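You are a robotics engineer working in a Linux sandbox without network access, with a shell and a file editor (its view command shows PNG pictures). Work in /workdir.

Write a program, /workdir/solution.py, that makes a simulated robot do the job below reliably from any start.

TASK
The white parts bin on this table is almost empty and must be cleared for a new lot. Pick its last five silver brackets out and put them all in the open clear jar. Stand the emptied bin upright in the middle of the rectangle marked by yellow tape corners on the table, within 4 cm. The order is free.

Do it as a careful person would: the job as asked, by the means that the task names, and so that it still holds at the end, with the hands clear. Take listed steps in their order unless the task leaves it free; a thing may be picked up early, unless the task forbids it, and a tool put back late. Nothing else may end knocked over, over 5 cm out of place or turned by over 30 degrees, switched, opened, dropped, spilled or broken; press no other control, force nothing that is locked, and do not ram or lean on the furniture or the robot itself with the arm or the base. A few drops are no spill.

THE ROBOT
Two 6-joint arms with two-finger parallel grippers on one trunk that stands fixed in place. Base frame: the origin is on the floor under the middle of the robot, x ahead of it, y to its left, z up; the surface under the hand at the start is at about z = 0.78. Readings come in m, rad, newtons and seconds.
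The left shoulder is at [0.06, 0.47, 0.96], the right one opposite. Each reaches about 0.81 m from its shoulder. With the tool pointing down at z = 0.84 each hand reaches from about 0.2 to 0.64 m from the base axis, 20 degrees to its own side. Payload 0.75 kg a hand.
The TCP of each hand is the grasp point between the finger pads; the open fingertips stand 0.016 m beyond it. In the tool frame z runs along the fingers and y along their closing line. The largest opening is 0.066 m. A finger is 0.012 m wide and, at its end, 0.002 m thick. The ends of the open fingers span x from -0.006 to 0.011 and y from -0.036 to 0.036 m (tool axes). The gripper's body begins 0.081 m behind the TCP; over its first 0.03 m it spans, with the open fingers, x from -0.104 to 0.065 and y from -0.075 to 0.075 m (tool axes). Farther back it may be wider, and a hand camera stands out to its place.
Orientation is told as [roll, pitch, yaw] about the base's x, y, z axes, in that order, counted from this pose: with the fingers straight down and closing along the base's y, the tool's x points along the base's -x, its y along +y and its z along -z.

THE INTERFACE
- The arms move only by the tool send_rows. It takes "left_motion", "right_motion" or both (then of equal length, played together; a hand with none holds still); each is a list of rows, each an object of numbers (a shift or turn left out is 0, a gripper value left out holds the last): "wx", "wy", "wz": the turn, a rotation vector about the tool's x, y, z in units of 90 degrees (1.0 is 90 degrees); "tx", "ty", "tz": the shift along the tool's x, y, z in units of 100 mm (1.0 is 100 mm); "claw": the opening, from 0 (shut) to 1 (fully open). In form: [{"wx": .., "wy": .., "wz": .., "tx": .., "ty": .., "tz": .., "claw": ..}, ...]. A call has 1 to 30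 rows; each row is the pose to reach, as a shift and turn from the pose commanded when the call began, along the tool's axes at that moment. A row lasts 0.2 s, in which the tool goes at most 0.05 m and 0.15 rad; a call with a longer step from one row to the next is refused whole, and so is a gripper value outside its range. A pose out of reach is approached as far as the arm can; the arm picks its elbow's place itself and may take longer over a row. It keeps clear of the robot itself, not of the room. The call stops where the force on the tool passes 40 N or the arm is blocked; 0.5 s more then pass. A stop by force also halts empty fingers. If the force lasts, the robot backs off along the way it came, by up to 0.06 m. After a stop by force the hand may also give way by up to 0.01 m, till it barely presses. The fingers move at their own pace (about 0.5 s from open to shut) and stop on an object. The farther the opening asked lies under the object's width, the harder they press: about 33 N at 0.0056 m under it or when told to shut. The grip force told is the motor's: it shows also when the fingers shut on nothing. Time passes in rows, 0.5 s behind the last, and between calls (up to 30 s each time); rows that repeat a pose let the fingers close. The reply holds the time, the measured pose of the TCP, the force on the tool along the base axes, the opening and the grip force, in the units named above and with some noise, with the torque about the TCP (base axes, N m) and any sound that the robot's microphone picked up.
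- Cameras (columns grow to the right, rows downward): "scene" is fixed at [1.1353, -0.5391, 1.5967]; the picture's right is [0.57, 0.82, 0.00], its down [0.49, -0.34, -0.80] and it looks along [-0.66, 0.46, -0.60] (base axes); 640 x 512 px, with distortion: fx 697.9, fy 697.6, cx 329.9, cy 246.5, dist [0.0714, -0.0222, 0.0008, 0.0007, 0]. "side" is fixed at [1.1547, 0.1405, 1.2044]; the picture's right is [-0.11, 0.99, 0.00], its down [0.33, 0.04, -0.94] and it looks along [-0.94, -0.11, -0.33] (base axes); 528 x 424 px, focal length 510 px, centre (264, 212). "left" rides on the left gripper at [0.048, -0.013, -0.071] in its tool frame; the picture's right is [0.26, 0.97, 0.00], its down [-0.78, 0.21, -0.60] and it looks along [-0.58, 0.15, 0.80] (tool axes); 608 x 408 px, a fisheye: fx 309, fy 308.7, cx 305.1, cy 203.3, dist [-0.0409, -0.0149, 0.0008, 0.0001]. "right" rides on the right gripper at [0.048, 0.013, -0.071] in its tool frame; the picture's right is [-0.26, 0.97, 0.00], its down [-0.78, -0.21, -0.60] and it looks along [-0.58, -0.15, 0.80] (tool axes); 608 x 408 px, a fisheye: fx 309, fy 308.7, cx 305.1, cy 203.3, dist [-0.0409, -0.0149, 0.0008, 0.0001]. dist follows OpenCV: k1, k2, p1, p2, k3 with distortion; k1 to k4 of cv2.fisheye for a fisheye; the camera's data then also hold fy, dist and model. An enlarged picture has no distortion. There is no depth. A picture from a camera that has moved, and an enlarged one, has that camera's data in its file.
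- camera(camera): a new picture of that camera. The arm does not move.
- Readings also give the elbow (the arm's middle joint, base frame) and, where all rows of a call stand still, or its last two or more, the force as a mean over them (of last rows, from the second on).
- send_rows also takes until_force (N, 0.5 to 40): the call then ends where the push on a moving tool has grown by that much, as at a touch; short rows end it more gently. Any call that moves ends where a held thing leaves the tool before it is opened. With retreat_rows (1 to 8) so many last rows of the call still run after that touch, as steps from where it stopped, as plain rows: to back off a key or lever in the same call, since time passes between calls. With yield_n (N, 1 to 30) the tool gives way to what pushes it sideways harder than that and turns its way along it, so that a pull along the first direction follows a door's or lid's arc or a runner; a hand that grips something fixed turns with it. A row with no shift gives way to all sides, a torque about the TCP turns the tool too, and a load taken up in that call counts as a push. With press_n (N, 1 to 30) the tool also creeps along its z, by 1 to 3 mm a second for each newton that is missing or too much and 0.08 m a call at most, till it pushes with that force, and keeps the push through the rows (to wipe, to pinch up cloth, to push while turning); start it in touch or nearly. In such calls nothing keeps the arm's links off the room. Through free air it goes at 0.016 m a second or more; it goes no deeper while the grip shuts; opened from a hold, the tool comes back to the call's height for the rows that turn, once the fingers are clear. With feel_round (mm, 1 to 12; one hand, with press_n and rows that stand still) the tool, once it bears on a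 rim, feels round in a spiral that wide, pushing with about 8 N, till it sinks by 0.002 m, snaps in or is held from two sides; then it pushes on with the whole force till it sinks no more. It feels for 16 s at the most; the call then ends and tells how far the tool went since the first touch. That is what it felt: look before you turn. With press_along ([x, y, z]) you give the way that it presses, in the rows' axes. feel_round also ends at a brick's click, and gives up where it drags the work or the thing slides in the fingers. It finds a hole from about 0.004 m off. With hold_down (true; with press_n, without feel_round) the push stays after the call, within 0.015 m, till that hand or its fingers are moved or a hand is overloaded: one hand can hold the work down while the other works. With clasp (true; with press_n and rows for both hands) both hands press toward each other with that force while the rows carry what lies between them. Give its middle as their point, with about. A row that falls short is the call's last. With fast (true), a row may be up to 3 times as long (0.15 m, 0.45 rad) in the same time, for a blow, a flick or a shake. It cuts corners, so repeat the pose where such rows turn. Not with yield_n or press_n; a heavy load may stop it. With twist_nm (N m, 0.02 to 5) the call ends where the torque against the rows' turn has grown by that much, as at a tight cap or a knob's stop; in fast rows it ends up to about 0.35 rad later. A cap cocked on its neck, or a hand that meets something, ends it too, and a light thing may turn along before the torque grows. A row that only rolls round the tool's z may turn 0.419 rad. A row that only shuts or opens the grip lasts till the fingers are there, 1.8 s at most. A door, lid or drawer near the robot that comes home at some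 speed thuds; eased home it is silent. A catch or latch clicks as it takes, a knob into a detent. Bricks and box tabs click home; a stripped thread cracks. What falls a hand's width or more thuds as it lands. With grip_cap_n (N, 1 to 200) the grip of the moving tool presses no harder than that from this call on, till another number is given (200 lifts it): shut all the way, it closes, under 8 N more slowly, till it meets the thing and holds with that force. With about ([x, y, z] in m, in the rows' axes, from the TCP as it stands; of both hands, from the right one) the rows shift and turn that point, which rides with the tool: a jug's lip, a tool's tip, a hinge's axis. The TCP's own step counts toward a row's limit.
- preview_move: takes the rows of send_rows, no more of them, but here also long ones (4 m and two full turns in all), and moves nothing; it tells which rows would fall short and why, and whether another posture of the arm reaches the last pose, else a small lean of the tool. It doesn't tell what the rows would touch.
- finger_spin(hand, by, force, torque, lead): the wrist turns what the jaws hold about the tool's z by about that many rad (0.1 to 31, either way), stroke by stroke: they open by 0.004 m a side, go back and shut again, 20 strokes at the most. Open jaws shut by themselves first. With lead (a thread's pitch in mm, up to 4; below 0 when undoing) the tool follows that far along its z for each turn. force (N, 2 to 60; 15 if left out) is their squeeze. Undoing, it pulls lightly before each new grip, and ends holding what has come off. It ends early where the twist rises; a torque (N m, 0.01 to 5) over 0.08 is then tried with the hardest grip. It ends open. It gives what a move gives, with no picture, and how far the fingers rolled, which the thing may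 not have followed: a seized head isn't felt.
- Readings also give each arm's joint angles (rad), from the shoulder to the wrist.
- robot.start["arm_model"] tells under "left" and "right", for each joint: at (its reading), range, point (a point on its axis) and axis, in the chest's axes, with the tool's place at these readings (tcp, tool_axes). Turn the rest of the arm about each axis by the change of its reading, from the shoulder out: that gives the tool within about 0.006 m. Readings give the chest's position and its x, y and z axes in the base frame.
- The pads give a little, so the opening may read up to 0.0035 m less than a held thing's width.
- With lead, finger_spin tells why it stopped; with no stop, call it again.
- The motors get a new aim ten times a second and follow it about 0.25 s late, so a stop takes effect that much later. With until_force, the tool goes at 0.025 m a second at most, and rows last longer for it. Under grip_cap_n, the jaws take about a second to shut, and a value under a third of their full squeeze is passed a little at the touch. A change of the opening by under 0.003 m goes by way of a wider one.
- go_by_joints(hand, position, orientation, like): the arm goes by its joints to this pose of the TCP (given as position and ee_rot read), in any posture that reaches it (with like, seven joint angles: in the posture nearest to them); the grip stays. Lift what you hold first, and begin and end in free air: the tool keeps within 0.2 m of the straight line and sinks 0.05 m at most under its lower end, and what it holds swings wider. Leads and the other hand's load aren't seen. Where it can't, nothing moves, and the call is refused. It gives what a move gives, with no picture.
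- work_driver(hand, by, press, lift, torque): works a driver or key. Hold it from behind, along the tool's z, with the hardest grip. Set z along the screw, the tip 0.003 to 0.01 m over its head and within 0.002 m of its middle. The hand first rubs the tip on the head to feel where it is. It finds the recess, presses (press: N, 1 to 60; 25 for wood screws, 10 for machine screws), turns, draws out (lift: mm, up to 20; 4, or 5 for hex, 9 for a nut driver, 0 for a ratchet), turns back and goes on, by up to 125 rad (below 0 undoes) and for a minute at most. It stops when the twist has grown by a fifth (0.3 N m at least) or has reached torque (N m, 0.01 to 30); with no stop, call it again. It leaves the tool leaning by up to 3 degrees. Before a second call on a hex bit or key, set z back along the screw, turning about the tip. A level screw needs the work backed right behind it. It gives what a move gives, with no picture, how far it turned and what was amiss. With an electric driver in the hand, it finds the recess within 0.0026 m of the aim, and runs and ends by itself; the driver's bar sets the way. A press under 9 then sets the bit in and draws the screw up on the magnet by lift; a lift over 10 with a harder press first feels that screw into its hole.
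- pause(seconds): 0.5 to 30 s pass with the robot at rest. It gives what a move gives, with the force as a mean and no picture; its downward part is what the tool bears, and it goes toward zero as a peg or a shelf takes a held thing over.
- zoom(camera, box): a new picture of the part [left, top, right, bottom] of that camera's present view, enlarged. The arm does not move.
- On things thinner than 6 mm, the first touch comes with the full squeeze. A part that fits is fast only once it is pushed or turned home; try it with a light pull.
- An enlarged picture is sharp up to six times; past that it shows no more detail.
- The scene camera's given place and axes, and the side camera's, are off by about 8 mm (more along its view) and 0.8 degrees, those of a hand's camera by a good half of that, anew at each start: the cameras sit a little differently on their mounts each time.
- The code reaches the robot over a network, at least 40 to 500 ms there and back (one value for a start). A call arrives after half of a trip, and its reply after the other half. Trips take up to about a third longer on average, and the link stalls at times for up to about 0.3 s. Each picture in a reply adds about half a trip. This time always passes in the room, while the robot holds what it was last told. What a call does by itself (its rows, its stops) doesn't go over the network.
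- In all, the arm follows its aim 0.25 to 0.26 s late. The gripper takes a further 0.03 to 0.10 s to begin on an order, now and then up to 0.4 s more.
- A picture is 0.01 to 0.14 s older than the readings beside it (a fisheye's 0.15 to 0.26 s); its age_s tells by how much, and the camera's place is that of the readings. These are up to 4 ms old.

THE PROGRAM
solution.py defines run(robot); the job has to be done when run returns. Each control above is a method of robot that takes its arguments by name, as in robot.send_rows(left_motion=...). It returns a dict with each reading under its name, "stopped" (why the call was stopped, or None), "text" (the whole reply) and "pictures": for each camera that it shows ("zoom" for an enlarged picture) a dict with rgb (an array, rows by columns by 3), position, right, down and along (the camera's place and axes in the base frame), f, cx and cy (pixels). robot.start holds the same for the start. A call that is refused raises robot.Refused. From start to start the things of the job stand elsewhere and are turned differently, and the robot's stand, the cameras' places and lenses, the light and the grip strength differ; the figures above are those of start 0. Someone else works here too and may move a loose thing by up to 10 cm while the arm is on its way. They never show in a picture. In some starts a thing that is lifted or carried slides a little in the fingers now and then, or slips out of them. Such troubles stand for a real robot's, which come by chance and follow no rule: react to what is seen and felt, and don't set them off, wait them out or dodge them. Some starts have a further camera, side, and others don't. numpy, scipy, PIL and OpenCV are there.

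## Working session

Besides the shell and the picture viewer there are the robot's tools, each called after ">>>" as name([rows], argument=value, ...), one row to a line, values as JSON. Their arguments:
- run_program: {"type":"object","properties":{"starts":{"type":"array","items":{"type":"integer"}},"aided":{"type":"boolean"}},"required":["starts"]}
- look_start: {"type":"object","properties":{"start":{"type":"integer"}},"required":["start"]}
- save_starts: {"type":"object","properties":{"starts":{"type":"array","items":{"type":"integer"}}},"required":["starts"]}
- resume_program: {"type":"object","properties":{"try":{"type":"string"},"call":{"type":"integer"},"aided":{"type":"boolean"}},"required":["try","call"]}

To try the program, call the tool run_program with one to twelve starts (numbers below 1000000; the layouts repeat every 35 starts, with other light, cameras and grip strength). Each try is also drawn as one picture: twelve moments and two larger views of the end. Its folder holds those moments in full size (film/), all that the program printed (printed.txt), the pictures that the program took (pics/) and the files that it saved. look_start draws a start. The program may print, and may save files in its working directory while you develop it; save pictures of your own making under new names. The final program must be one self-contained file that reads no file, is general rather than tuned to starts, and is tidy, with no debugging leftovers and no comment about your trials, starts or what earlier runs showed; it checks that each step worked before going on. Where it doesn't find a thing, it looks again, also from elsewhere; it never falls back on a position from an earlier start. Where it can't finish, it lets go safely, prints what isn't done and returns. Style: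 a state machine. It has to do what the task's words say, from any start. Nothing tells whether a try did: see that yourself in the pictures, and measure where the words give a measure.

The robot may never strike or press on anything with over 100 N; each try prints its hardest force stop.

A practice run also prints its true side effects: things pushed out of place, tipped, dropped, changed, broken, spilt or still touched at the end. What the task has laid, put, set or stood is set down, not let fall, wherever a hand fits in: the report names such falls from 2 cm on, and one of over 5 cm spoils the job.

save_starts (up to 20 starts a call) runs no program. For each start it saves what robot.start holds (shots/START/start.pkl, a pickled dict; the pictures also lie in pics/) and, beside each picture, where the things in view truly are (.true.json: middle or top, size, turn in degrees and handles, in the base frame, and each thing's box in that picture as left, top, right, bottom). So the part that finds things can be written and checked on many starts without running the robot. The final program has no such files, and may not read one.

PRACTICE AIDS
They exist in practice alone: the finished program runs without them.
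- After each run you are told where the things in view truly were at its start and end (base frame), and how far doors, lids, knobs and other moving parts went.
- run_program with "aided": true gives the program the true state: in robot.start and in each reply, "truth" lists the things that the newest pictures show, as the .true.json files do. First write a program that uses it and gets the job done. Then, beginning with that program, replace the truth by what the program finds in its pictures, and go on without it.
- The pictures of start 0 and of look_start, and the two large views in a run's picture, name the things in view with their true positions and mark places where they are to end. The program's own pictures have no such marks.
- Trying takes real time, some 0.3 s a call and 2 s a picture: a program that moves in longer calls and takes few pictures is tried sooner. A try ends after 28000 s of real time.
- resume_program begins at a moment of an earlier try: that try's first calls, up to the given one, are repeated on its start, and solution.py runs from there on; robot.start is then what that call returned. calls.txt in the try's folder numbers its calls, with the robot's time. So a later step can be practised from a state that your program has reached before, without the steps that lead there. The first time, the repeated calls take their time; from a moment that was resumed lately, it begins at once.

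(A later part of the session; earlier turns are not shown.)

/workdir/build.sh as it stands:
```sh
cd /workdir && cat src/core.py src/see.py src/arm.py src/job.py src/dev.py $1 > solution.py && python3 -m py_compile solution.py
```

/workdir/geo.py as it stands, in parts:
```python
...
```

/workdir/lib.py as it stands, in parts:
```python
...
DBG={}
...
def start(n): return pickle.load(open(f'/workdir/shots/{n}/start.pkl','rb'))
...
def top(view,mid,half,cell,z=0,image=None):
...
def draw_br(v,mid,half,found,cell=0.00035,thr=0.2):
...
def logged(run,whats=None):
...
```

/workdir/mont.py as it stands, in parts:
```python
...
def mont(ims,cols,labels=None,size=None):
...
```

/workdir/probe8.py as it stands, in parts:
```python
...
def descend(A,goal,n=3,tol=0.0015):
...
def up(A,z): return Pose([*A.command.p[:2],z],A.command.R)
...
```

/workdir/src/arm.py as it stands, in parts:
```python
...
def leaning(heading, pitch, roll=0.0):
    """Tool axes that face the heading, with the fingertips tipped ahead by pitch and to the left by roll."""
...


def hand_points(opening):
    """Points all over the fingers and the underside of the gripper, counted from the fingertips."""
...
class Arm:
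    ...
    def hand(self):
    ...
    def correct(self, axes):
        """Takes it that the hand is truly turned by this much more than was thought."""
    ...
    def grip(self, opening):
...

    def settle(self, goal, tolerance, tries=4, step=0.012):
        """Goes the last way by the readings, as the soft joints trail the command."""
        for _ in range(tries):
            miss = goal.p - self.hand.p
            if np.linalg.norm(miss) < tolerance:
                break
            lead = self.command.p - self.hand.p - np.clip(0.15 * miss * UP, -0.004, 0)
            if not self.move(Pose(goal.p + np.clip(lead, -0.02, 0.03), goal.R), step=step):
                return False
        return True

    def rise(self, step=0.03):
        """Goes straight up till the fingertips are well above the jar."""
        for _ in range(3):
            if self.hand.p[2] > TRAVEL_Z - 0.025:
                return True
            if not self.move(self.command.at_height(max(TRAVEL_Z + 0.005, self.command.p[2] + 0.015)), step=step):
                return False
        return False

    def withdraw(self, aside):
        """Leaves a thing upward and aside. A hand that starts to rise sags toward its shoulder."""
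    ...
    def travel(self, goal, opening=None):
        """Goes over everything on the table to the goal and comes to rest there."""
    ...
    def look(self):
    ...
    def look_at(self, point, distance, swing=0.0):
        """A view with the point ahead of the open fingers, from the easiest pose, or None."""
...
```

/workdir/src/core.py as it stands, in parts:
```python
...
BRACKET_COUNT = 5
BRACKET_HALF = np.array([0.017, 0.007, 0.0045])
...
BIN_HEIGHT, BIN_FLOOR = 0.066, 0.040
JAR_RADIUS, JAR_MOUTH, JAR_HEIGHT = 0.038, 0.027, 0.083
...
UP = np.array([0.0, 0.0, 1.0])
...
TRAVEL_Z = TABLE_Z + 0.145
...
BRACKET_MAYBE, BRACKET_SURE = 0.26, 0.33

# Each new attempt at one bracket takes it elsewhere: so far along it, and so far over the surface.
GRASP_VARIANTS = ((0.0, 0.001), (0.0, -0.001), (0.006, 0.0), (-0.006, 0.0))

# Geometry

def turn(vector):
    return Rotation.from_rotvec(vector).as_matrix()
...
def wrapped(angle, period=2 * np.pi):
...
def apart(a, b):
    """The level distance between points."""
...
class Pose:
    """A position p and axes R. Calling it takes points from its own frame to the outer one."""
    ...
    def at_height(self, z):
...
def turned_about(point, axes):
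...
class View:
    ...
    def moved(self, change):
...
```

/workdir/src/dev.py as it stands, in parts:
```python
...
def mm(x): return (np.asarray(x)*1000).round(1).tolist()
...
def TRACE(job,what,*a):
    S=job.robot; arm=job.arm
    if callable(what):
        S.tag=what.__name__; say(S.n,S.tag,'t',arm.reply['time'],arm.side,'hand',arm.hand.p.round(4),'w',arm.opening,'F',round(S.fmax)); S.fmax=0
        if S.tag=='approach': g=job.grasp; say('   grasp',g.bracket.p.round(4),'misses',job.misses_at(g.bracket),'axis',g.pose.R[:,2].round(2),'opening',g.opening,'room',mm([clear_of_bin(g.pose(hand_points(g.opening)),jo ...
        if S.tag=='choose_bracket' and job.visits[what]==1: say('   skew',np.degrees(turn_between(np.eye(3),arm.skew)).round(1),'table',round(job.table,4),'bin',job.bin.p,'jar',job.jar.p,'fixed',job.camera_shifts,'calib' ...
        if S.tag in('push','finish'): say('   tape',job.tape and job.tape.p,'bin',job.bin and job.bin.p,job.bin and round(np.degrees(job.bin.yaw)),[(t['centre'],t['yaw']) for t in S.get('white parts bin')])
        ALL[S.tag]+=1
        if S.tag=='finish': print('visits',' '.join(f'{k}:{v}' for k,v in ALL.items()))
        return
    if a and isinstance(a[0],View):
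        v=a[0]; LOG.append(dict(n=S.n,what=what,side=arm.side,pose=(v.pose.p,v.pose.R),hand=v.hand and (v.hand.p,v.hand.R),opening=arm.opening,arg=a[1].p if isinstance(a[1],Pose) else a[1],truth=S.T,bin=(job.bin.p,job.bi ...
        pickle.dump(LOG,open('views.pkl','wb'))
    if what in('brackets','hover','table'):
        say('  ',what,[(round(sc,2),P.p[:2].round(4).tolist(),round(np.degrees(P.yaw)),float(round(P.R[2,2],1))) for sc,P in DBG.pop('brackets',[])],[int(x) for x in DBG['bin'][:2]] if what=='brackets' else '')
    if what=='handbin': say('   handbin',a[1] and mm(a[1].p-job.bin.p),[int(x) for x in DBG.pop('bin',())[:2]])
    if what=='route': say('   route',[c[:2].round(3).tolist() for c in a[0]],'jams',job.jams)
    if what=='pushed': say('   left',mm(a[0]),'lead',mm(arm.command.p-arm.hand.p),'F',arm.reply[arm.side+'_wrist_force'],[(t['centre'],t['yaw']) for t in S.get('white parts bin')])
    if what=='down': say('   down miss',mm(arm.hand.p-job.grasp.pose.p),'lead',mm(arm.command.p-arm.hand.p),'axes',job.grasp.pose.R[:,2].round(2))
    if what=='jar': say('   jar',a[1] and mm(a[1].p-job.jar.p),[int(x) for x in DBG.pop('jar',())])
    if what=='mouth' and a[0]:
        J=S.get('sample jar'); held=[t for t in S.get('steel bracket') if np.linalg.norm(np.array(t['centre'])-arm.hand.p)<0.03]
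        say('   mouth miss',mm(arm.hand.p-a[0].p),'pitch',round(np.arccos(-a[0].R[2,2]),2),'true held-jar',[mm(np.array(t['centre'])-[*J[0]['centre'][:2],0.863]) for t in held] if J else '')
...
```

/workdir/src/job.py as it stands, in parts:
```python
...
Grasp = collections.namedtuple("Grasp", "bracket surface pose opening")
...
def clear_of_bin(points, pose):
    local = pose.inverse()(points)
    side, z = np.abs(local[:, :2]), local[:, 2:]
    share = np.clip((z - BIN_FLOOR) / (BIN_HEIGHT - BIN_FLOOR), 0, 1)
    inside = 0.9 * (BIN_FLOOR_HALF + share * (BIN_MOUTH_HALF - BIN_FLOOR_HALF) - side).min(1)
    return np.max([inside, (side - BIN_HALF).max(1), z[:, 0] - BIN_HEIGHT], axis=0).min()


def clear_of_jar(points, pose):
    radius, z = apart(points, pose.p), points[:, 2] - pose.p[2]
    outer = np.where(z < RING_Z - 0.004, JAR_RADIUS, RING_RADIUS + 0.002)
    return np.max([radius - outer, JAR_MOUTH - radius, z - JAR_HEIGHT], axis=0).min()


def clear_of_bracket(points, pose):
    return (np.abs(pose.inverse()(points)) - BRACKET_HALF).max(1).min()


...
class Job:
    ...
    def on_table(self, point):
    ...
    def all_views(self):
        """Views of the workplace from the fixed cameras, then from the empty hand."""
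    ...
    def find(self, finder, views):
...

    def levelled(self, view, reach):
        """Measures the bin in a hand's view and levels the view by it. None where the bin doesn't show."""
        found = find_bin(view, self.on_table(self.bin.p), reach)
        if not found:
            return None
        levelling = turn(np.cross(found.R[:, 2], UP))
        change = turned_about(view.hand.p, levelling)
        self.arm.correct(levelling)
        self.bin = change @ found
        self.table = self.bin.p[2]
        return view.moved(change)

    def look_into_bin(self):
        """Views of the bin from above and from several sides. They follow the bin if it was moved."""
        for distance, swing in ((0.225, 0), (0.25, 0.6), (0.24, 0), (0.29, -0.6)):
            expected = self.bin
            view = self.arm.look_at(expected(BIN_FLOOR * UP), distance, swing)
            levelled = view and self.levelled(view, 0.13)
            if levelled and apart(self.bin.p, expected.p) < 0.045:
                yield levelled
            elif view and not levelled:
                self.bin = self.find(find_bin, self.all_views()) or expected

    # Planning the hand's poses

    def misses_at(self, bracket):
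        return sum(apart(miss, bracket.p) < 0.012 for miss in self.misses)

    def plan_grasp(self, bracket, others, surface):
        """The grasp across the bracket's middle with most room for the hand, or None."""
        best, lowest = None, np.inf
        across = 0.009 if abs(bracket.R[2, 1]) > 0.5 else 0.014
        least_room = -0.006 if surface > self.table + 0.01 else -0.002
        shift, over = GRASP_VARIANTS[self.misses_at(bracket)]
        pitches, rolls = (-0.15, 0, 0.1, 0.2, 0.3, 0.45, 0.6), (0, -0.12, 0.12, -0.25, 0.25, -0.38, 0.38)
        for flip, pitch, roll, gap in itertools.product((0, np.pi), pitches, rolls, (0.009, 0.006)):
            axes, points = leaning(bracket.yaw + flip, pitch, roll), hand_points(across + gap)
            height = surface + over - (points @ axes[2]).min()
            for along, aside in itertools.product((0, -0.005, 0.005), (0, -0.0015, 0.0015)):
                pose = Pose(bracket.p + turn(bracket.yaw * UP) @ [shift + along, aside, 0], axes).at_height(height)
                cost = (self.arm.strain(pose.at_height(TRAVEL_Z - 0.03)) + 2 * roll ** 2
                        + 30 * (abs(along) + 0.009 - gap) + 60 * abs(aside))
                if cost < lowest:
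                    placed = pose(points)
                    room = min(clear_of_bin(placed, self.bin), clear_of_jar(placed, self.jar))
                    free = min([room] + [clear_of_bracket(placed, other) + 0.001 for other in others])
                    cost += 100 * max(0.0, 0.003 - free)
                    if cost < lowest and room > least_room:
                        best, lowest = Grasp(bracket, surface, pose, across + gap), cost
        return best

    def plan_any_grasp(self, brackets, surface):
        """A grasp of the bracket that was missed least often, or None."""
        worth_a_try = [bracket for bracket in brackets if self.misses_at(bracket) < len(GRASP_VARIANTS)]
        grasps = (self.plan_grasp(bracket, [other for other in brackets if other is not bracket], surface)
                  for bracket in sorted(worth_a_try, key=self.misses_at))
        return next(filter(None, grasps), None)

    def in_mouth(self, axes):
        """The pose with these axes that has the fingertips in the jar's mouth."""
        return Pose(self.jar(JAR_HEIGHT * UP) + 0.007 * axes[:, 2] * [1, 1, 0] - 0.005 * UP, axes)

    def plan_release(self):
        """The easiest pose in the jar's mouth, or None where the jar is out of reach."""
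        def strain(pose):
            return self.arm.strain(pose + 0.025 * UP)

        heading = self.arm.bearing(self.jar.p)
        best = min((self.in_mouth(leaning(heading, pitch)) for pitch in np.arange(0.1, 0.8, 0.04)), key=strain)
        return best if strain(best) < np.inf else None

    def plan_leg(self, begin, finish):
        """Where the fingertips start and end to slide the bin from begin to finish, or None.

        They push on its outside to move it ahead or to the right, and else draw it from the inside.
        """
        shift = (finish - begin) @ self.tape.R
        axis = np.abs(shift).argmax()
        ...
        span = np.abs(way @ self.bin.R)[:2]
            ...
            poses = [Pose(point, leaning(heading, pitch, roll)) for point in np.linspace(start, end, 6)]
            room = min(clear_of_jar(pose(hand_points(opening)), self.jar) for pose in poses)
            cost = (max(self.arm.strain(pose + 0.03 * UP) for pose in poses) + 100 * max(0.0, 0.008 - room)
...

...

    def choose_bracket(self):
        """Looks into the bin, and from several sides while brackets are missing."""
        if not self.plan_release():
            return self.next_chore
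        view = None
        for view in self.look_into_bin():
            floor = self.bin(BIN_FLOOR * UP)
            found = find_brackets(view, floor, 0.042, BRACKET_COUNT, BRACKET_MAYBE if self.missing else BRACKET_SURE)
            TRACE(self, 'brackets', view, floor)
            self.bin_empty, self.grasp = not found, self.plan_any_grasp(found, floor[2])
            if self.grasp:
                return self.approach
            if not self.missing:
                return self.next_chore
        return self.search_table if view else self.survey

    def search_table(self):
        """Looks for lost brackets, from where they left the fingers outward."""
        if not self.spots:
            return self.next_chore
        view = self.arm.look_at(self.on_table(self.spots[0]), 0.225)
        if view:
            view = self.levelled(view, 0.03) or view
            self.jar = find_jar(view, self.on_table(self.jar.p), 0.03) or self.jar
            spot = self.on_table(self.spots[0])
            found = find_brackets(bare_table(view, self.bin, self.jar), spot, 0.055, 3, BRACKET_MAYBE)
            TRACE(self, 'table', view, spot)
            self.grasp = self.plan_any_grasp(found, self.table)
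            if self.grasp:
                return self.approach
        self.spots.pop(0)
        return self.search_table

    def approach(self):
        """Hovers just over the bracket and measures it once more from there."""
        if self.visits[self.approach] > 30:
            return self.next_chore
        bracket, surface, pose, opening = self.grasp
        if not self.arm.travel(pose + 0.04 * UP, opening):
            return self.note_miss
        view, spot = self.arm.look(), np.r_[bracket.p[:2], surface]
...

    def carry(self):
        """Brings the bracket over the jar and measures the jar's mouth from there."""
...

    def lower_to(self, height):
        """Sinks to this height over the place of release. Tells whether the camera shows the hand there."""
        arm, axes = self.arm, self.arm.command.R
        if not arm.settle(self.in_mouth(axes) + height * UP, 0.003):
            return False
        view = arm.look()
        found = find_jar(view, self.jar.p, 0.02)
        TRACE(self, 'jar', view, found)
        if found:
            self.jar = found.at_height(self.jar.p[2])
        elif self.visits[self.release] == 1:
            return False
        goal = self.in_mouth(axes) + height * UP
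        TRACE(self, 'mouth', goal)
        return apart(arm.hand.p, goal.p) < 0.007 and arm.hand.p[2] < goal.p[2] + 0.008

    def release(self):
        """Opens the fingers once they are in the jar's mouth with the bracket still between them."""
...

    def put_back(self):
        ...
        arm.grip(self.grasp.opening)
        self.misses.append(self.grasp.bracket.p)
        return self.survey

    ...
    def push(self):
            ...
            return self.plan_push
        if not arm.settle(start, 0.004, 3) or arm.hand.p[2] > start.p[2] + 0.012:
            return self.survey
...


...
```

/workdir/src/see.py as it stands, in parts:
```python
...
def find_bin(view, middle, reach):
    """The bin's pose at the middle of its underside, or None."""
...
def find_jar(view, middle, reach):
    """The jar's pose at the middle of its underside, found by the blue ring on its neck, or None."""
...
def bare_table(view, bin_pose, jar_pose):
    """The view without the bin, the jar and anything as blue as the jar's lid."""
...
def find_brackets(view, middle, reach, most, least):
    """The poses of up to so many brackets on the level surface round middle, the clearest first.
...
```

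```bash
cd /workdir; cat > t13.py <<'E'
from lib import *
ims=[]
def show(v,e,half=0.06):
    im=top(v,e['arg'],half,half/160,0.004); im=(255*(im.clip(0,255)/255)**0.6).astype('uint8')
    cv2.putText(im,f"{e['n']} {e['what']} {e['side']}",(3,14),0,0.45,(0,0,255),1); return im
L=list(logged('runs/020_start3',('brackets','hover')))
print([(e['n'],e['what'][0]) for v,e in L][:40])
sel=[(v,e) for v,e in L if e['n']>125][:12]
cv2.imwrite('v/a.png',mont.mont([show(v,e,0.06 if e['what']=='brackets' else 0.04) for v,e in sel],4))
E
python3 t13.py; grep -E '^ *(brackets|hover)|^[0-9]* (choose|next)' runs/020_start3/trace.txt | sed -n 22,48p | cut -c1-150
```

```text
[(13, 'b'), (15, 'h'), (35, 'b'), (37, 'h'), (58, 'b'), (60, 'h'), (78, 'b'), (80, 'h'), (93, 'b'), (95, 'h'), (109, 'b'), (111, 'h'), (125, 'b'), (127, 'h'), (146, 'b'), (148, 'b'), (150, 'b'), (152, 'b'), (192, 'b'), (194, 'b'), (196, 'b'), (198, 'b'), (265, 'b'), (267, 'b'), (269, 'b'), (271, 'b'), (305, 'b'), (307, 'b'), (309, 'b'), (311, 'b'), (313, 'h'), (316, 'b'), (318, 'b'), (320, 'b'), (322, 'b'), (324, 'h'), (327, 'b'), (329, 'b'), (331, 'h'), (334, 'b')]
   hover [(0.53, [0.4422, 0.034], 15, 1.0)] 
144 choose_bracket t 231.0 left hand [ 0.4014 -0.0966  0.9008] w 0.0192 F 16
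   brackets [(0.19, [0.3876, 0.0718], -90, 0.0)] [133, 155]
   brackets [(0.21, [0.4078, 0.0075], 22, 0.0)] [141, 157]
   brackets [(0.18, [0.4614, 0.0754], -105, 0.0)] [140, 160]
   brackets [(0.19, [0.4033, 0.0067], -165, 0.0)] [147, 159]
179 next_chore t 298.2 left hand [0.4903 0.1548 0.9003] w 0.0659 F 0
190 choose_bracket t 318.5 right hand [ 0.2311 -0.2983  1.0405] w 0.066 F 23
   brackets [(0.19, [0.4542, 0.0129], -172, 1.0)] [132, 157]
   brackets [(0.23, [0.4438, 0.0124], -105, 0.0)] [129, 154]
   brackets [(0.2, [0.4561, 0.014], -180, 0.9)] [133, 158]
   brackets [(0.25, [0.4006, 0.0129], 0, 0.0)] [129, 136]
220 next_chore t 379.9 right hand [ 0.4899 -0.135   0.9113] w 0.066 F 0
256 next_chore t 447.9 left hand [0.2315 0.2972 1.0394] w 0.0659 F 15
263 choose_bracket t 459.4 left hand [0.2325 0.2981 1.0381] w 0.0659 F 28
   brackets [(0.34, [0.5688, -0.0582], -158, 1.0), (0.17, [0.5345, 0.0097], 172, 1.0)] [95, 120]
   brackets [(0.25, [0.5501, -0.0615], 0, 0.9)] [122, 132]
   brackets [(0.31, [0.5625, -0.048], -150, 0.0), (0.2, [0.5359, 0.0115], 172, 1.0)] [92, 113]
   brackets [(0.33, [0.5657, -0.0504], 30, 0.0), (0.19, [0.5237, 0.0], -105, 0.0)] [95, 117]
295 next_chore t 524.2 left hand [0.4912 0.1549 0.9119] w 0.0659 F 0
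303 choose_bracket t 539.2 right hand [ 0.2318 -0.2989  1.0392] w 0.066 F 25
   brackets [(0.24, [0.5636, -0.0528], -142, 1.0)] [137, 158]
   brackets [(0.23, [0.5318, -0.0621], -172, 1.0)] [97, 115]
   brackets [(0.26, [0.5749, -0.0563], -90, 1.0)] [122, 140]
   brackets [(0.29, [0.5368, -0.0594], 0, 0.9), (0.2, [0.5508, -0.0461], 22, 0.0)] [121, 133]
   hover [(0.2, [0.5424, -0.0671], -68, 0.0)] 
313 choose_bracket t 559.5 right hand [ 0.5373 -0.055   0.8714] w 0.0203 F 0
```

View /workdir/v/a.png

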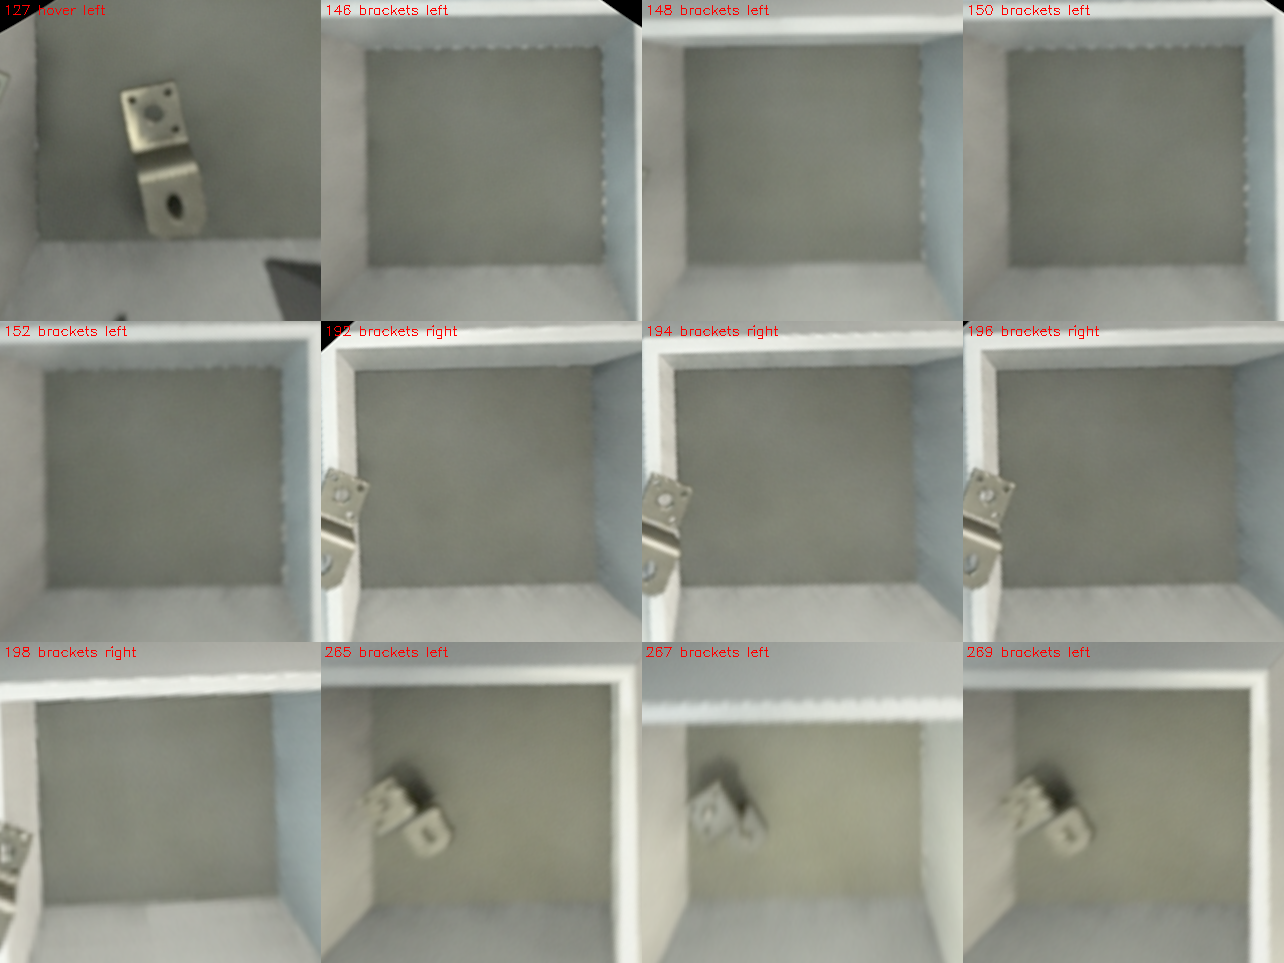

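```bash
cd /workdir; cat > t13.py <<'E'
from lib import *
ims=[]
L=list(logged('runs/020_start3',('brackets','hover')))
for v,e in L:
    if e['n'] in (146,148,150,152,192,198):
        mid=e['arg']+(BIN_HEIGHT-BIN_FLOOR)*UP; DBG.pop('brackets',None); find_brackets(v,mid,0.064,2,0.2)
        print(e['n'],[(round(s,2),P.p.round(3).tolist()) for s,P in DBG['brackets']],[(t['centre'],t['yaw'],t['tilt']) for t in e['truth'] if t['name']=='steel bracket' and t['centre'][2]>0.82])
        ims.append(draw_br(v,mid,0.08,DBG['brackets'],0.0005))
    if e['n'] in (324,331,305,309,265,269):
        h=e['what']=='hover'
        DBG.pop('brackets',None); find_brackets(v,e['arg'],0.009 if h else 0.042,1,0.1)
        im=draw_br(v,e['arg'],0.04 if h else 0.06,DBG['brackets'],0.00025 if h else 0.000375,0.1); ims.append(im)
cv2.imwrite('v/a.png',mont.mont(ims,4,size=(320,320)))
E
python3 t13.py
```

```text
146 [(0.34, [0.43, -0.014, 0.847]), (0.25, [0.397, 0.098, 0.85])] [([0.424, -0.017, 0.85], -23.0, 0)]
148 [(0.28, [0.391, 0.107, 0.85]), (0.26, [0.423, 0.1, 0.85])] [([0.424, -0.017, 0.85], -23.0, 0)]
150 [(0.36, [0.43, -0.014, 0.847]), (0.25, [0.395, 0.099, 0.85])] [([0.424, -0.017, 0.85], -23.0, 0)]
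152 [(0.38, [0.431, -0.014, 0.848]), (0.29, [0.39, 0.101, 0.85])] [([0.424, -0.017, 0.85], -23.0, 0)]
192 [(0.28, [0.42, -0.01, 0.853]), (0.27, [0.383, -0.007, 0.855])] [([0.424, -0.017, 0.85], -23.0, 0)]
198 [(0.42, [0.417, -0.007, 0.85]), (0.3, [0.379, -0.007, 0.852])] [([0.424, -0.017, 0.85], -23.0, 0)]
```

View /workdir/v/a.png

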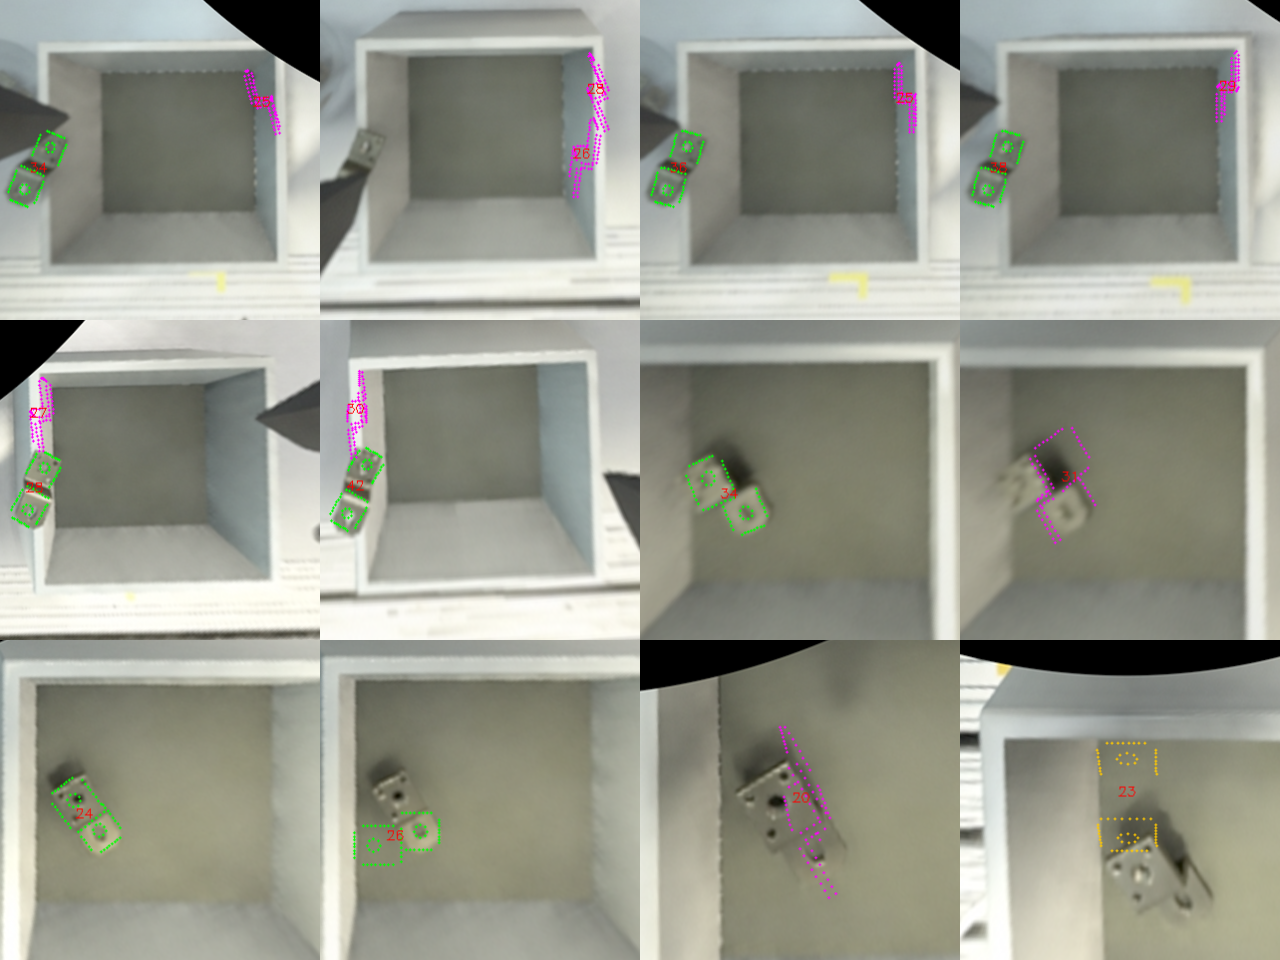

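```bash
cd /workdir; for n in 1; do echo == $n; awk '/search_table/{f=1} f' runs/020_start$n/trace.txt | grep -E '^ *(table|hover|grasp|down)|next_chore|carry t|approach t' | grep -vE 'table \[\((0\.[01]|0\.2[0-5]?,)' | cut -c1-175; done
```

```text
== 1
   table [(0.41, [0.3464, -0.0565], 135, 1.0), (0.1, [0.352, -0.0404], -45, 0.0)] 
139 approach t 202.8 left hand [ 0.2846 -0.0067  0.9112] w 0.0655 F 4
   grasp [ 0.3464 -0.0565  0.7964] misses 0 axis [ 0.21 -0.21 -0.96] opening 0.023 room [8.9, 20.7] true [([0.346, -0.056, 0.784], 134.0, 0)]
   hover [(0.45, [0.3422, -0.0558], 135, 1.0)] 
   down miss [-0.2, 2.0, -2.3] lead [-0.2, -0.8, -3.5] axes [ 0.21 -0.21 -0.96]
148 carry t 217.3 left hand [ 0.3411 -0.0507  0.9052] w 0.0133 F 17
157 carry t 226.8 left hand [ 0.3932 -0.1059  0.9064] w 0.0 F 10
194 next_chore t 289.4 left hand [0.4705 0.1458 0.9145] w 0.0661 F 0
   table [(0.35, [0.4788, -0.0355], 135, 1.0), (0.15, [0.5425, -0.0355], 0, 0.9)] 
233 approach t 359.4 right hand [ 0.4625 -0.0647  0.9064] w 0.0662 F 6
   grasp [ 0.4788 -0.0355  0.7869] misses 0 axis [ 0.03  0.31 -0.95] opening 0.023 room [7.2, 5.6] true [([0.481, -0.045, 0.784], -47.0, 180)]
   hover [(0.48, [0.4802, -0.0404], 135, 1.0)] 
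   down miss [3.6, 1.1, 9.2] lead [-7.7, -5.5, -26.4] axes [ 0.03  0.31 -0.95]
   table [(0.41, [0.4795, -0.0355], 135, 1.0), (0.16, [0.5425, -0.0348], 0, 0.9)] 
243 approach t 377.6 right hand [ 0.4626 -0.0656  0.8946] w 0.066 F 13
   grasp [ 0.4795 -0.0355  0.7871] misses 1 axis [ 0.07  0.28 -0.96] opening 0.023 room [3.2, 3.0] true [([0.481, -0.045, 0.784], -47.0, 180)]
   hover [(0.3, [0.4795, -0.0362], 135, 1.0)] 
   table [(0.47, [0.4795, -0.0355], 135, 1.0), (0.15, [0.5523, 0.0282], -15, 0.9)] 
249 approach t 391.0 right hand [ 0.4617 -0.0672  0.8894] w 0.066 F 19
   grasp [ 0.4795 -0.0355  0.7869] misses 2 axis [-0.04  0.38 -0.93] opening 0.023 room [7.4, 4.9] true [([0.481, -0.045, 0.784], -47.0, 180)]
   hover [(0.44, [0.4795, -0.0432], 135, 1.0)] 
   down miss [0.2, -0.5, -0.3] lead [0.1, -1.2, -5.7] axes [-0.04  0.38 -0.93]
   table [(0.34, [0.483, -0.0348], 135, 0.9), (0.14, [0.5467, -0.0607], 0, 0.9)] 
261 approach t 412.0 right hand [ 0.4633 -0.0665  0.8958] w 0.0657 F 13
   grasp [ 0.483  -0.0348  0.7741] misses 3 axis [-0.04  0.38 -0.93] opening 0.023 room [16.9, 2.8] true [([0.483, -0.039, 0.785], -48.0, 156)]
   hover [(0.41, [0.4802, -0.039], 128, 0.9)] 
   down miss [1.8, 1.6, 9.8] lead [-4.1, -7.2, -29.8] axes [-0.04  0.38 -0.93]
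   table [(0.36, [0.483, -0.0306], 135, 0.9), (0.16, [0.5439, -0.0502], 0, 0.9)] 
282 next_chore t 452.2 right hand [ 0.4622 -0.2042  0.915 ] w 0.0659 F 0
317 next_chore t 511.4 left hand [0.2324 0.3005 1.041 ] w 0.0661 F 13
   table [(0.35, [0.4802, -0.0446], -60, 1.0), (0.15, [0.5264, 0.0338], 7, 0.9)] 
350 approach t 567.9 left hand [0.458  0.0262 0.9055] w 0.0661 F 8
   grasp [ 0.4802 -0.0446  0.785 ] misses 0 axis [ 0.46 -0.39 -0.8 ] opening 0.023 room [5.2, 8.9] true [([0.482, -0.041, 0.785], -60.0, 156)]
   hover [(0.28, [0.4802, -0.0446], 120, 0.9)] 
   table [(0.31, [0.4802, -0.0432], -60, 1.0), (0.12, [0.5264, 0.0338], 0, 0.9)] 
355 approach t 576.9 left hand [0.4568 0.0268 0.8891] w 0.0662 F 23
   grasp [ 0.4802 -0.0432  0.7856] misses 1 axis [ 0.46 -0.39 -0.8 ] opening 0.023 room [5.1, 7.5] true [([0.482, -0.041, 0.785], -60.0, 156)]
   hover [(0.31, [0.4809, -0.0446], 120, 0.9)] 
   table [(0.32, [0.4802, -0.0432], -60, 1.0), (0.11, [0.4683, 0.0044], -112, 0.0)] 
361 approach t 587.0 left hand [0.4581 0.0265 0.892 ] w 0.0658 F 15
   grasp [ 0.4802 -0.0432  0.7857] misses 2 axis [ 0.46 -0.39 -0.8 ] opening 0.023 room [2.2, 8.6] true [([0.482, -0.041, 0.785], -60.0, 156)]
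   hover [(0.18, [0.4781, -0.0432], -60, 1.0)] 
   table [(0.31, [0.4809, -0.0432], 120, 0.9), (0.11, [0.4774, 0.0296], -98, 0.9)] 
367 approach t 596.9 left hand [0.4567 0.0279 0.8868] w 0.0659 F 25
   grasp [ 0.4809 -0.0432  0.7856] misses 3 axis [ 0.46 -0.39 -0.8 ] opening 0.023 room [3.0, 8.5] true [([0.482, -0.041, 0.785], -60.0, 156)]
   hover [(0.21, [0.4802, -0.0439], 120, 0.9)] 
   table [(0.31, [0.4809, -0.0439], 120, 0.9), (0.12, [0.5432, 0.0338], 0, 0.9)] 
381 next_chore t 620.0 left hand [0.4717 0.1462 0.9171] w 0.0661 F 0
   table [(0.48, [0.4816, -0.0313], 120, 0.9), (0.17, [0.4781, -0.0509], 38, 1.0)] 
416 approach t 680.5 right hand [ 0.4622 -0.0651  0.9016] w 0.0659 F 7
   grasp [ 0.4816 -0.0313  0.7864] misses 0 axis [ 0.39  0.05 -0.92] opening 0.023 room [1.1, 0.1] true [([0.482, -0.041, 0.785], -60.0, 156)]
   hover [(0.35, [0.4809, -0.025], 128, 0.9)] 
   down miss [0.2, 0.4, 25.7] lead [-12.9, -16.0, -45.7] axes [ 0.39  0.05 -0.92]
   table [(0.47, [0.4816, -0.032], 120, 0.9), (0.14, [0.4774, -0.0523], 38, 1.0)] 
427 approach t 699.6 right hand [ 0.4617 -0.0649  0.8907] w 0.066 F 16
   grasp [ 0.4816 -0.032   0.7859] misses 1 axis [ 0.26  0.04 -0.96] opening 0.023 room [-0.1, 1.1] true [([0.482, -0.041, 0.785], -60.0, 156)]
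   hover [(0.64, [0.4823, -0.0299], -60, 1.0)] 
   down miss [1.6, 4.0, 17.5] lead [-2.0, -21.0, -37.5] axes [ 0.26  0.04 -0.96]
   table [(0.49, [0.4816, -0.032], 120, 0.9), (0.16, [0.4781, -0.0523], 38, 1.0)] 
439 approach t 721.1 right hand [ 0.4624 -0.0651  0.8936] w 0.0656 F 13
   grasp [ 0.4816 -0.032   0.7852] misses 2 axis [ 0.21  0.12 -0.97] opening 0.02 room [2.8, 3.0] true [([0.482, -0.041, 0.785], -60.0, 156)]
   hover [(0.57, [0.4823, -0.0313], 120, 0.9)] 
   down miss [-0.4, 0.8, 2.6] lead [2.1, -7.7, -15.5] axes [ 0.21  0.12 -0.97]
450 carry t 740.1 right hand [ 0.4807 -0.0393  0.9046] w 0.014 F 20
482 next_chore t 787.9 right hand [ 0.4622 -0.2038  0.9061] w 0.0659 F 0
```

```bash
cd /workdir; python3 - <<'E'
def sub(s,a,b):
    assert s.count(a)==1,(s.count(a),a); return s.replace(a,b)
def cut(s,a,b,new):
    i=s.index(a); j=s.index(b,i); return s[:i]+new+s[j:]
s=open('src/core.py').read()
s=cut(s,"# Each new attempt","\n\n# Geometry",'''# A grasp goes across a bracket, aslant or from end to end: these angles, with what each one costs.
GRASP_SLANTS = {0.0: 0.0, 0.4: 0.2, -0.4: 0.2, np.pi / 2: 0.35, 0.8: 0.5, -0.8: 0.5}
MOST_MISSES = 4
''')
open('src/core.py','w').write(s)

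s=open('src/arm.py').read()
s=sub(s,"    def rise(",'''    def descend(self, goal, tolerance, slack):
        """Settles down onto the goal. Tells whether nothing held the hand more than slack above it."""
        return self.settle(goal, tolerance) and self.hand.p[2] < goal.p[2] + slack

    def rise(''')
s=sub(s,"def settle(self, goal, tolerance, tries=4,","def settle(self, goal, tolerance, tries=3,")
open('src/arm.py','w').write(s)

s=open('src/job.py').read()
s=sub(s,"z[:, 0] - BIN_HEIGHT], axis=0).min()","z[:, 0] - BIN_HEIGHT], axis=0)")
s=sub(s,"z - JAR_HEIGHT], axis=0).min()","z - JAR_HEIGHT], axis=0)")
s=sub(s,"BRACKET_HALF).max(1).min()","BRACKET_HALF).max(1)")
s=sub(s,"room = min(clear_of_jar(pose(hand_points(opening)), self.jar) for pose in poses)","room = min(clear_of_jar(pose(hand_points(opening)), self.jar).min() for pose in poses)")
s=cut(s,"    def levelled(","    # Planning the hand",'''    def look_into_bin(self):
        """Views of the bin from several sides, each levelled by the bin itself. They follow it if it was moved."""
        for distance, swing in ((0.225, 0), (0.25, 0.6), (0.24, 0), (0.29, -0.6)):
            expected = self.bin
            view = self.arm.look_at(expected(BIN_FLOOR * UP), distance, swing)
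            found = view and find_bin(view, self.on_table(expected.p), 0.13)
            if not found:
                self.bin = self.find(find_bin, self.all_views()) or expected
                continue
            levelling = turn(np.cross(found.R[:, 2], UP))
            change = turned_about(view.hand.p, levelling)
            self.arm.correct(levelling)
            self.bin = change @ found
            self.table = self.bin.p[2]
            if apart(self.bin.p, expected.p) < 0.045:
                yield view.moved(change)

''')
s=cut(s,"    def misses_at(","    def in_mouth(",'''    def misses_at(self, bracket):
        return [grasp for grasp in self.misses if apart(grasp.bracket.p, bracket.p) < 0.012]

    def room_for(self, points, others):
        """How far points of the hand keep from bin and jar, and from these and the other brackets.

        The higher points need more room, as the hand's lean is not known exactly.
        """
        margin = 0.05 * (points[:, 2] - points[:, 2].min())
        room = (np.minimum(clear_of_bin(points, self.bin), clear_of_jar(points, self.jar)) - margin).min()
        return room, min([room] + [clear_of_bracket(points, other).min() + 0.001 for other in others])

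    def plan_grasp(self, bracket, others, surface):
        """The easiest grasp that leaves room for the hand, or None. After a miss it goes another way and deeper."""
        best, lowest, misses = None, np.inf, self.misses_at(bracket)
        in_bin = surface > self.table + 0.01
        bottom = surface + (0.001 if in_bin and not misses else -0.001)
        length, width = 2 * BRACKET_HALF[0], 2 * BRACKET_HALF[2 if abs(bracket.R[2, 1]) > 0.5 else 1]
        pitches, rolls = (0, 0.1, -0.15, 0.2, 0.3, 0.45, 0.6), (0, -0.12, 0.12, -0.25, 0.25, -0.38, 0.38)
        for slant, flip, pitch, roll, gap in itertools.product(GRASP_SLANTS, (0, np.pi), pitches, rolls, (0.009, 0.006)):
            heading = bracket.yaw + slant
            opening = gap + min(length, (width + 0.014 * abs(np.sin(slant))) / np.cos(slant))
            repeats = sum(abs(wrapped(miss.pose.yaw - heading, np.pi)) < 0.25 for miss in misses)
            effort = GRASP_SLANTS[slant] + 0.6 * repeats + 2 * roll ** 2 + 30 * (0.009 - gap)
            if effort >= lowest or opening * abs(roll) > 0.006:
                continue
            axes, points = leaning(heading + flip, pitch, roll), hand_points(opening)
            centred = Pose(bracket.p, axes).at_height(bottom - (points @ axes[2]).min())
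            effort += self.arm.strain(centred.at_height(TRAVEL_Z - 0.03))
            for along, aside in itertools.product((0, -0.005, 0.005), (0, -0.0015, 0.0015)):
                cost = effort + 30 * abs(along) + 60 * abs(aside)
                if cost < lowest:
                    pose = centred + turn(heading * UP) @ [along, aside, 0]
                    room, free = self.room_for(pose(points), others)
                    cost += 100 * max(0.0, 0.003 - free)
                    if cost < lowest and room > (-0.006 if in_bin else -0.002):
                        best, lowest = Grasp(bracket, surface, pose, opening), cost
        return best

    def plan_any_grasp(self, brackets, surface):
        """A grasp of the bracket that was missed least often, or None."""
        def misses(bracket):
            return len(self.misses_at(bracket))

        grasps = (self.plan_grasp(bracket, [other for other in brackets if other is not bracket], surface)
                  for bracket in sorted(brackets, key=misses) if misses(bracket) < MOST_MISSES)
        return next(filter(None, grasps), None)

''')
s=cut(s,'''        """The pose with these axes that has''',"    def plan_release(",'''        """The pose with these axes that has the fingertips in the jar's mouth, or just over it if they are wide apart."""
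        depth = 0.005 if self.arm.opening < 0.021 else -0.001
        return Pose(self.jar(JAR_HEIGHT * UP) + 0.007 * axes[:, 2] * [1, 1, 0] - depth * UP, axes)

''')
s=cut(s,"    def choose_bracket(","    def carry(",'''    def choose_bracket(self):
        """Looks into the bin. While brackets are missing it looks from several sides, and on the rim too."""
        if not self.plan_release():
            return self.next_chore
        view = None
        for view in self.look_into_bin():
            floor, rim = self.bin(BIN_FLOOR * UP), self.bin(BIN_HEIGHT * UP)
            found = find_brackets(view, floor, 0.042, BRACKET_COUNT, BRACKET_MAYBE if self.missing else BRACKET_SURE)
            TRACE(self, 'brackets', view, floor)
            self.bin_empty, self.grasp = not found, self.plan_any_grasp(found, floor[2])
            if self.missing and not self.grasp:
                self.grasp = self.plan_any_grasp(find_brackets(view, rim, 0.064, 1, BRACKET_SURE), rim[2])
                TRACE(self, 'rim', view, rim)
            if self.grasp:
                return self.approach
            if not self.missing:
                return self.next_chore
        return self.search_table if view else self.survey

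    def search_table(self):
        """Looks for lost brackets, from where they left the fingers outward."""
        if not self.spots:
            return self.next_chore
        spot = self.on_table(self.spots[0])
        view = self.arm.look_at(spot, 0.225)
        if view:
            self.jar = find_jar(view, self.on_table(self.jar.p), 0.03) or self.jar
            found = find_brackets(bare_table(view, self.bin, self.jar), spot, 0.055, 3, BRACKET_MAYBE)
            TRACE(self, 'table', view, spot)
            near = [bracket for bracket in found if apart(self.losses, bracket.p).min() < 0.14]
            self.grasp = self.plan_any_grasp(near, self.table)
            if self.grasp:
                return self.approach
        self.spots.pop(0)
        return self.search_table

    def approach(self):
        """Hovers just over the bracket and measures it once more. A faint one is tried if it keeps turning up."""
        if self.visits[self.approach] > 30:
            return self.next_chore
        bracket, surface, pose, opening = self.grasp
        if not self.arm.travel(pose + 0.04 * UP, opening):
            return self.note_miss
        view, spot, misses = self.arm.look(), np.r_[bracket.p[:2], surface], len(self.misses_at(bracket))
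        found = find_brackets(view, spot, 0.009, 1, BRACKET_MAYBE if misses else BRACKET_SURE)
        TRACE(self, 'hover', view, spot)
        if found and abs(wrapped(found[0].yaw - bracket.yaw, np.pi)) < 0.3:
            self.grasp = self.grasp._replace(pose=pose + (found[0].p - bracket.p) * [1, 1, 0])
        elif misses < 2:
            return self.note_miss
        return self.pick

    def pick(self):
        """Goes down round the bracket, shuts the fingers and lifts it."""
        arm, pose = self.arm, self.grasp.pose
        down = arm.descend(pose + 0.014 * UP, 0.002, 0.008) and arm.descend(pose, 0.0012, 0.006)
        TRACE(self, 'down')
        if not down:
            return self.note_miss
        arm.grip(0)
        if not arm.holds:
            arm.grip(0.008)
            return self.note_miss
        arm.rise(step=0.02)
        self.visits[self.carry] = self.visits[self.release] = 0
        return self.carry if arm.holds else self.note_loss

''')
s=cut(s,"    def lower_to(","    def release(",'''    def lower_to(self, height):
        """Sinks to this height over the place of release. Tells whether the camera shows the hand there."""
        arm, axes = self.arm, self.arm.command.R
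        if not arm.descend(self.in_mouth(axes) + height * UP, 0.003, 0.008):
            return False
        view = arm.look()
        found = find_jar(view, self.jar.p, 0.02)
        TRACE(self, 'jar', view, found)
        if found:
            self.jar = found.at_height(self.jar.p[2])
        elif self.visits[self.release] == 1:
            return False
        TRACE(self, 'mouth', self.in_mouth(axes) + height * UP)
        return apart(arm.hand.p, self.in_mouth(axes).p) < 0.007

''')
s=sub(s,"""        self.misses.append(self.grasp.bracket.p)
        return self.survey""","""        self.misses.append(self.grasp)
        return self.survey""")
s=sub(s,"""        self.misses.append(self.grasp.bracket.p)
        return self.choose""","""        self.arm.withdraw(0.0)
        self.misses.append(self.grasp)
        return self.choose""")
s=sub(s,"if not arm.settle(start, 0.004, 3) or arm.hand.p[2] > start.p[2] + 0.012:","if not arm.descend(start, 0.004, 0.012):")
open('src/job.py','w').write(s)

s=open('src/dev.py').read()
s=sub(s,"job.misses_at(g.bracket),","len(job.misses_at(g.bracket)),'slant',round(wrapped(g.pose.yaw-g.bracket.yaw,np.pi),2),")
s=sub(s,"mm([clear_of_bin(g.pose(hand_points(g.opening)),job.bin),clear_of_jar(g.pose(hand_points(g.opening)),job.jar)])","mm([clear_of_bin(g.pose(hand_points(g.opening)),job.bin).min(),clear_of_jar(g.pose(hand_points(g.opening)),job.jar).min()])")
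s=sub(s,"if what in('brackets','hover','table'):","if what in('brackets','hover','table','rim'):")
s=sub(s,"g.opening,'room'","round(g.opening,3),'room'")
open('src/dev.py','w').write(s)
E
cat > hook_slant.py <<'E'
def HOOK(job):
    real=job.plan_grasp; rng=np.random.default_rng(int(abs(job.robot.start['left_position'][0])*1e4))
    def plan_grasp(*a):
        keep=dict(GRASP_SLANTS); k=rng.choice([0.4,-0.4,np.pi/2,np.pi/2,0.8,-0.8]); GRASP_SLANTS[float(k)]=-1
        try: return real(*a)
        finally: GRASP_SLANTS.update(keep)
    job.plan_grasp=plan_grasp
    job.agenda=job.agenda[:1]
E
sh build.sh hook_slant.py
```

```text
(no output)
```

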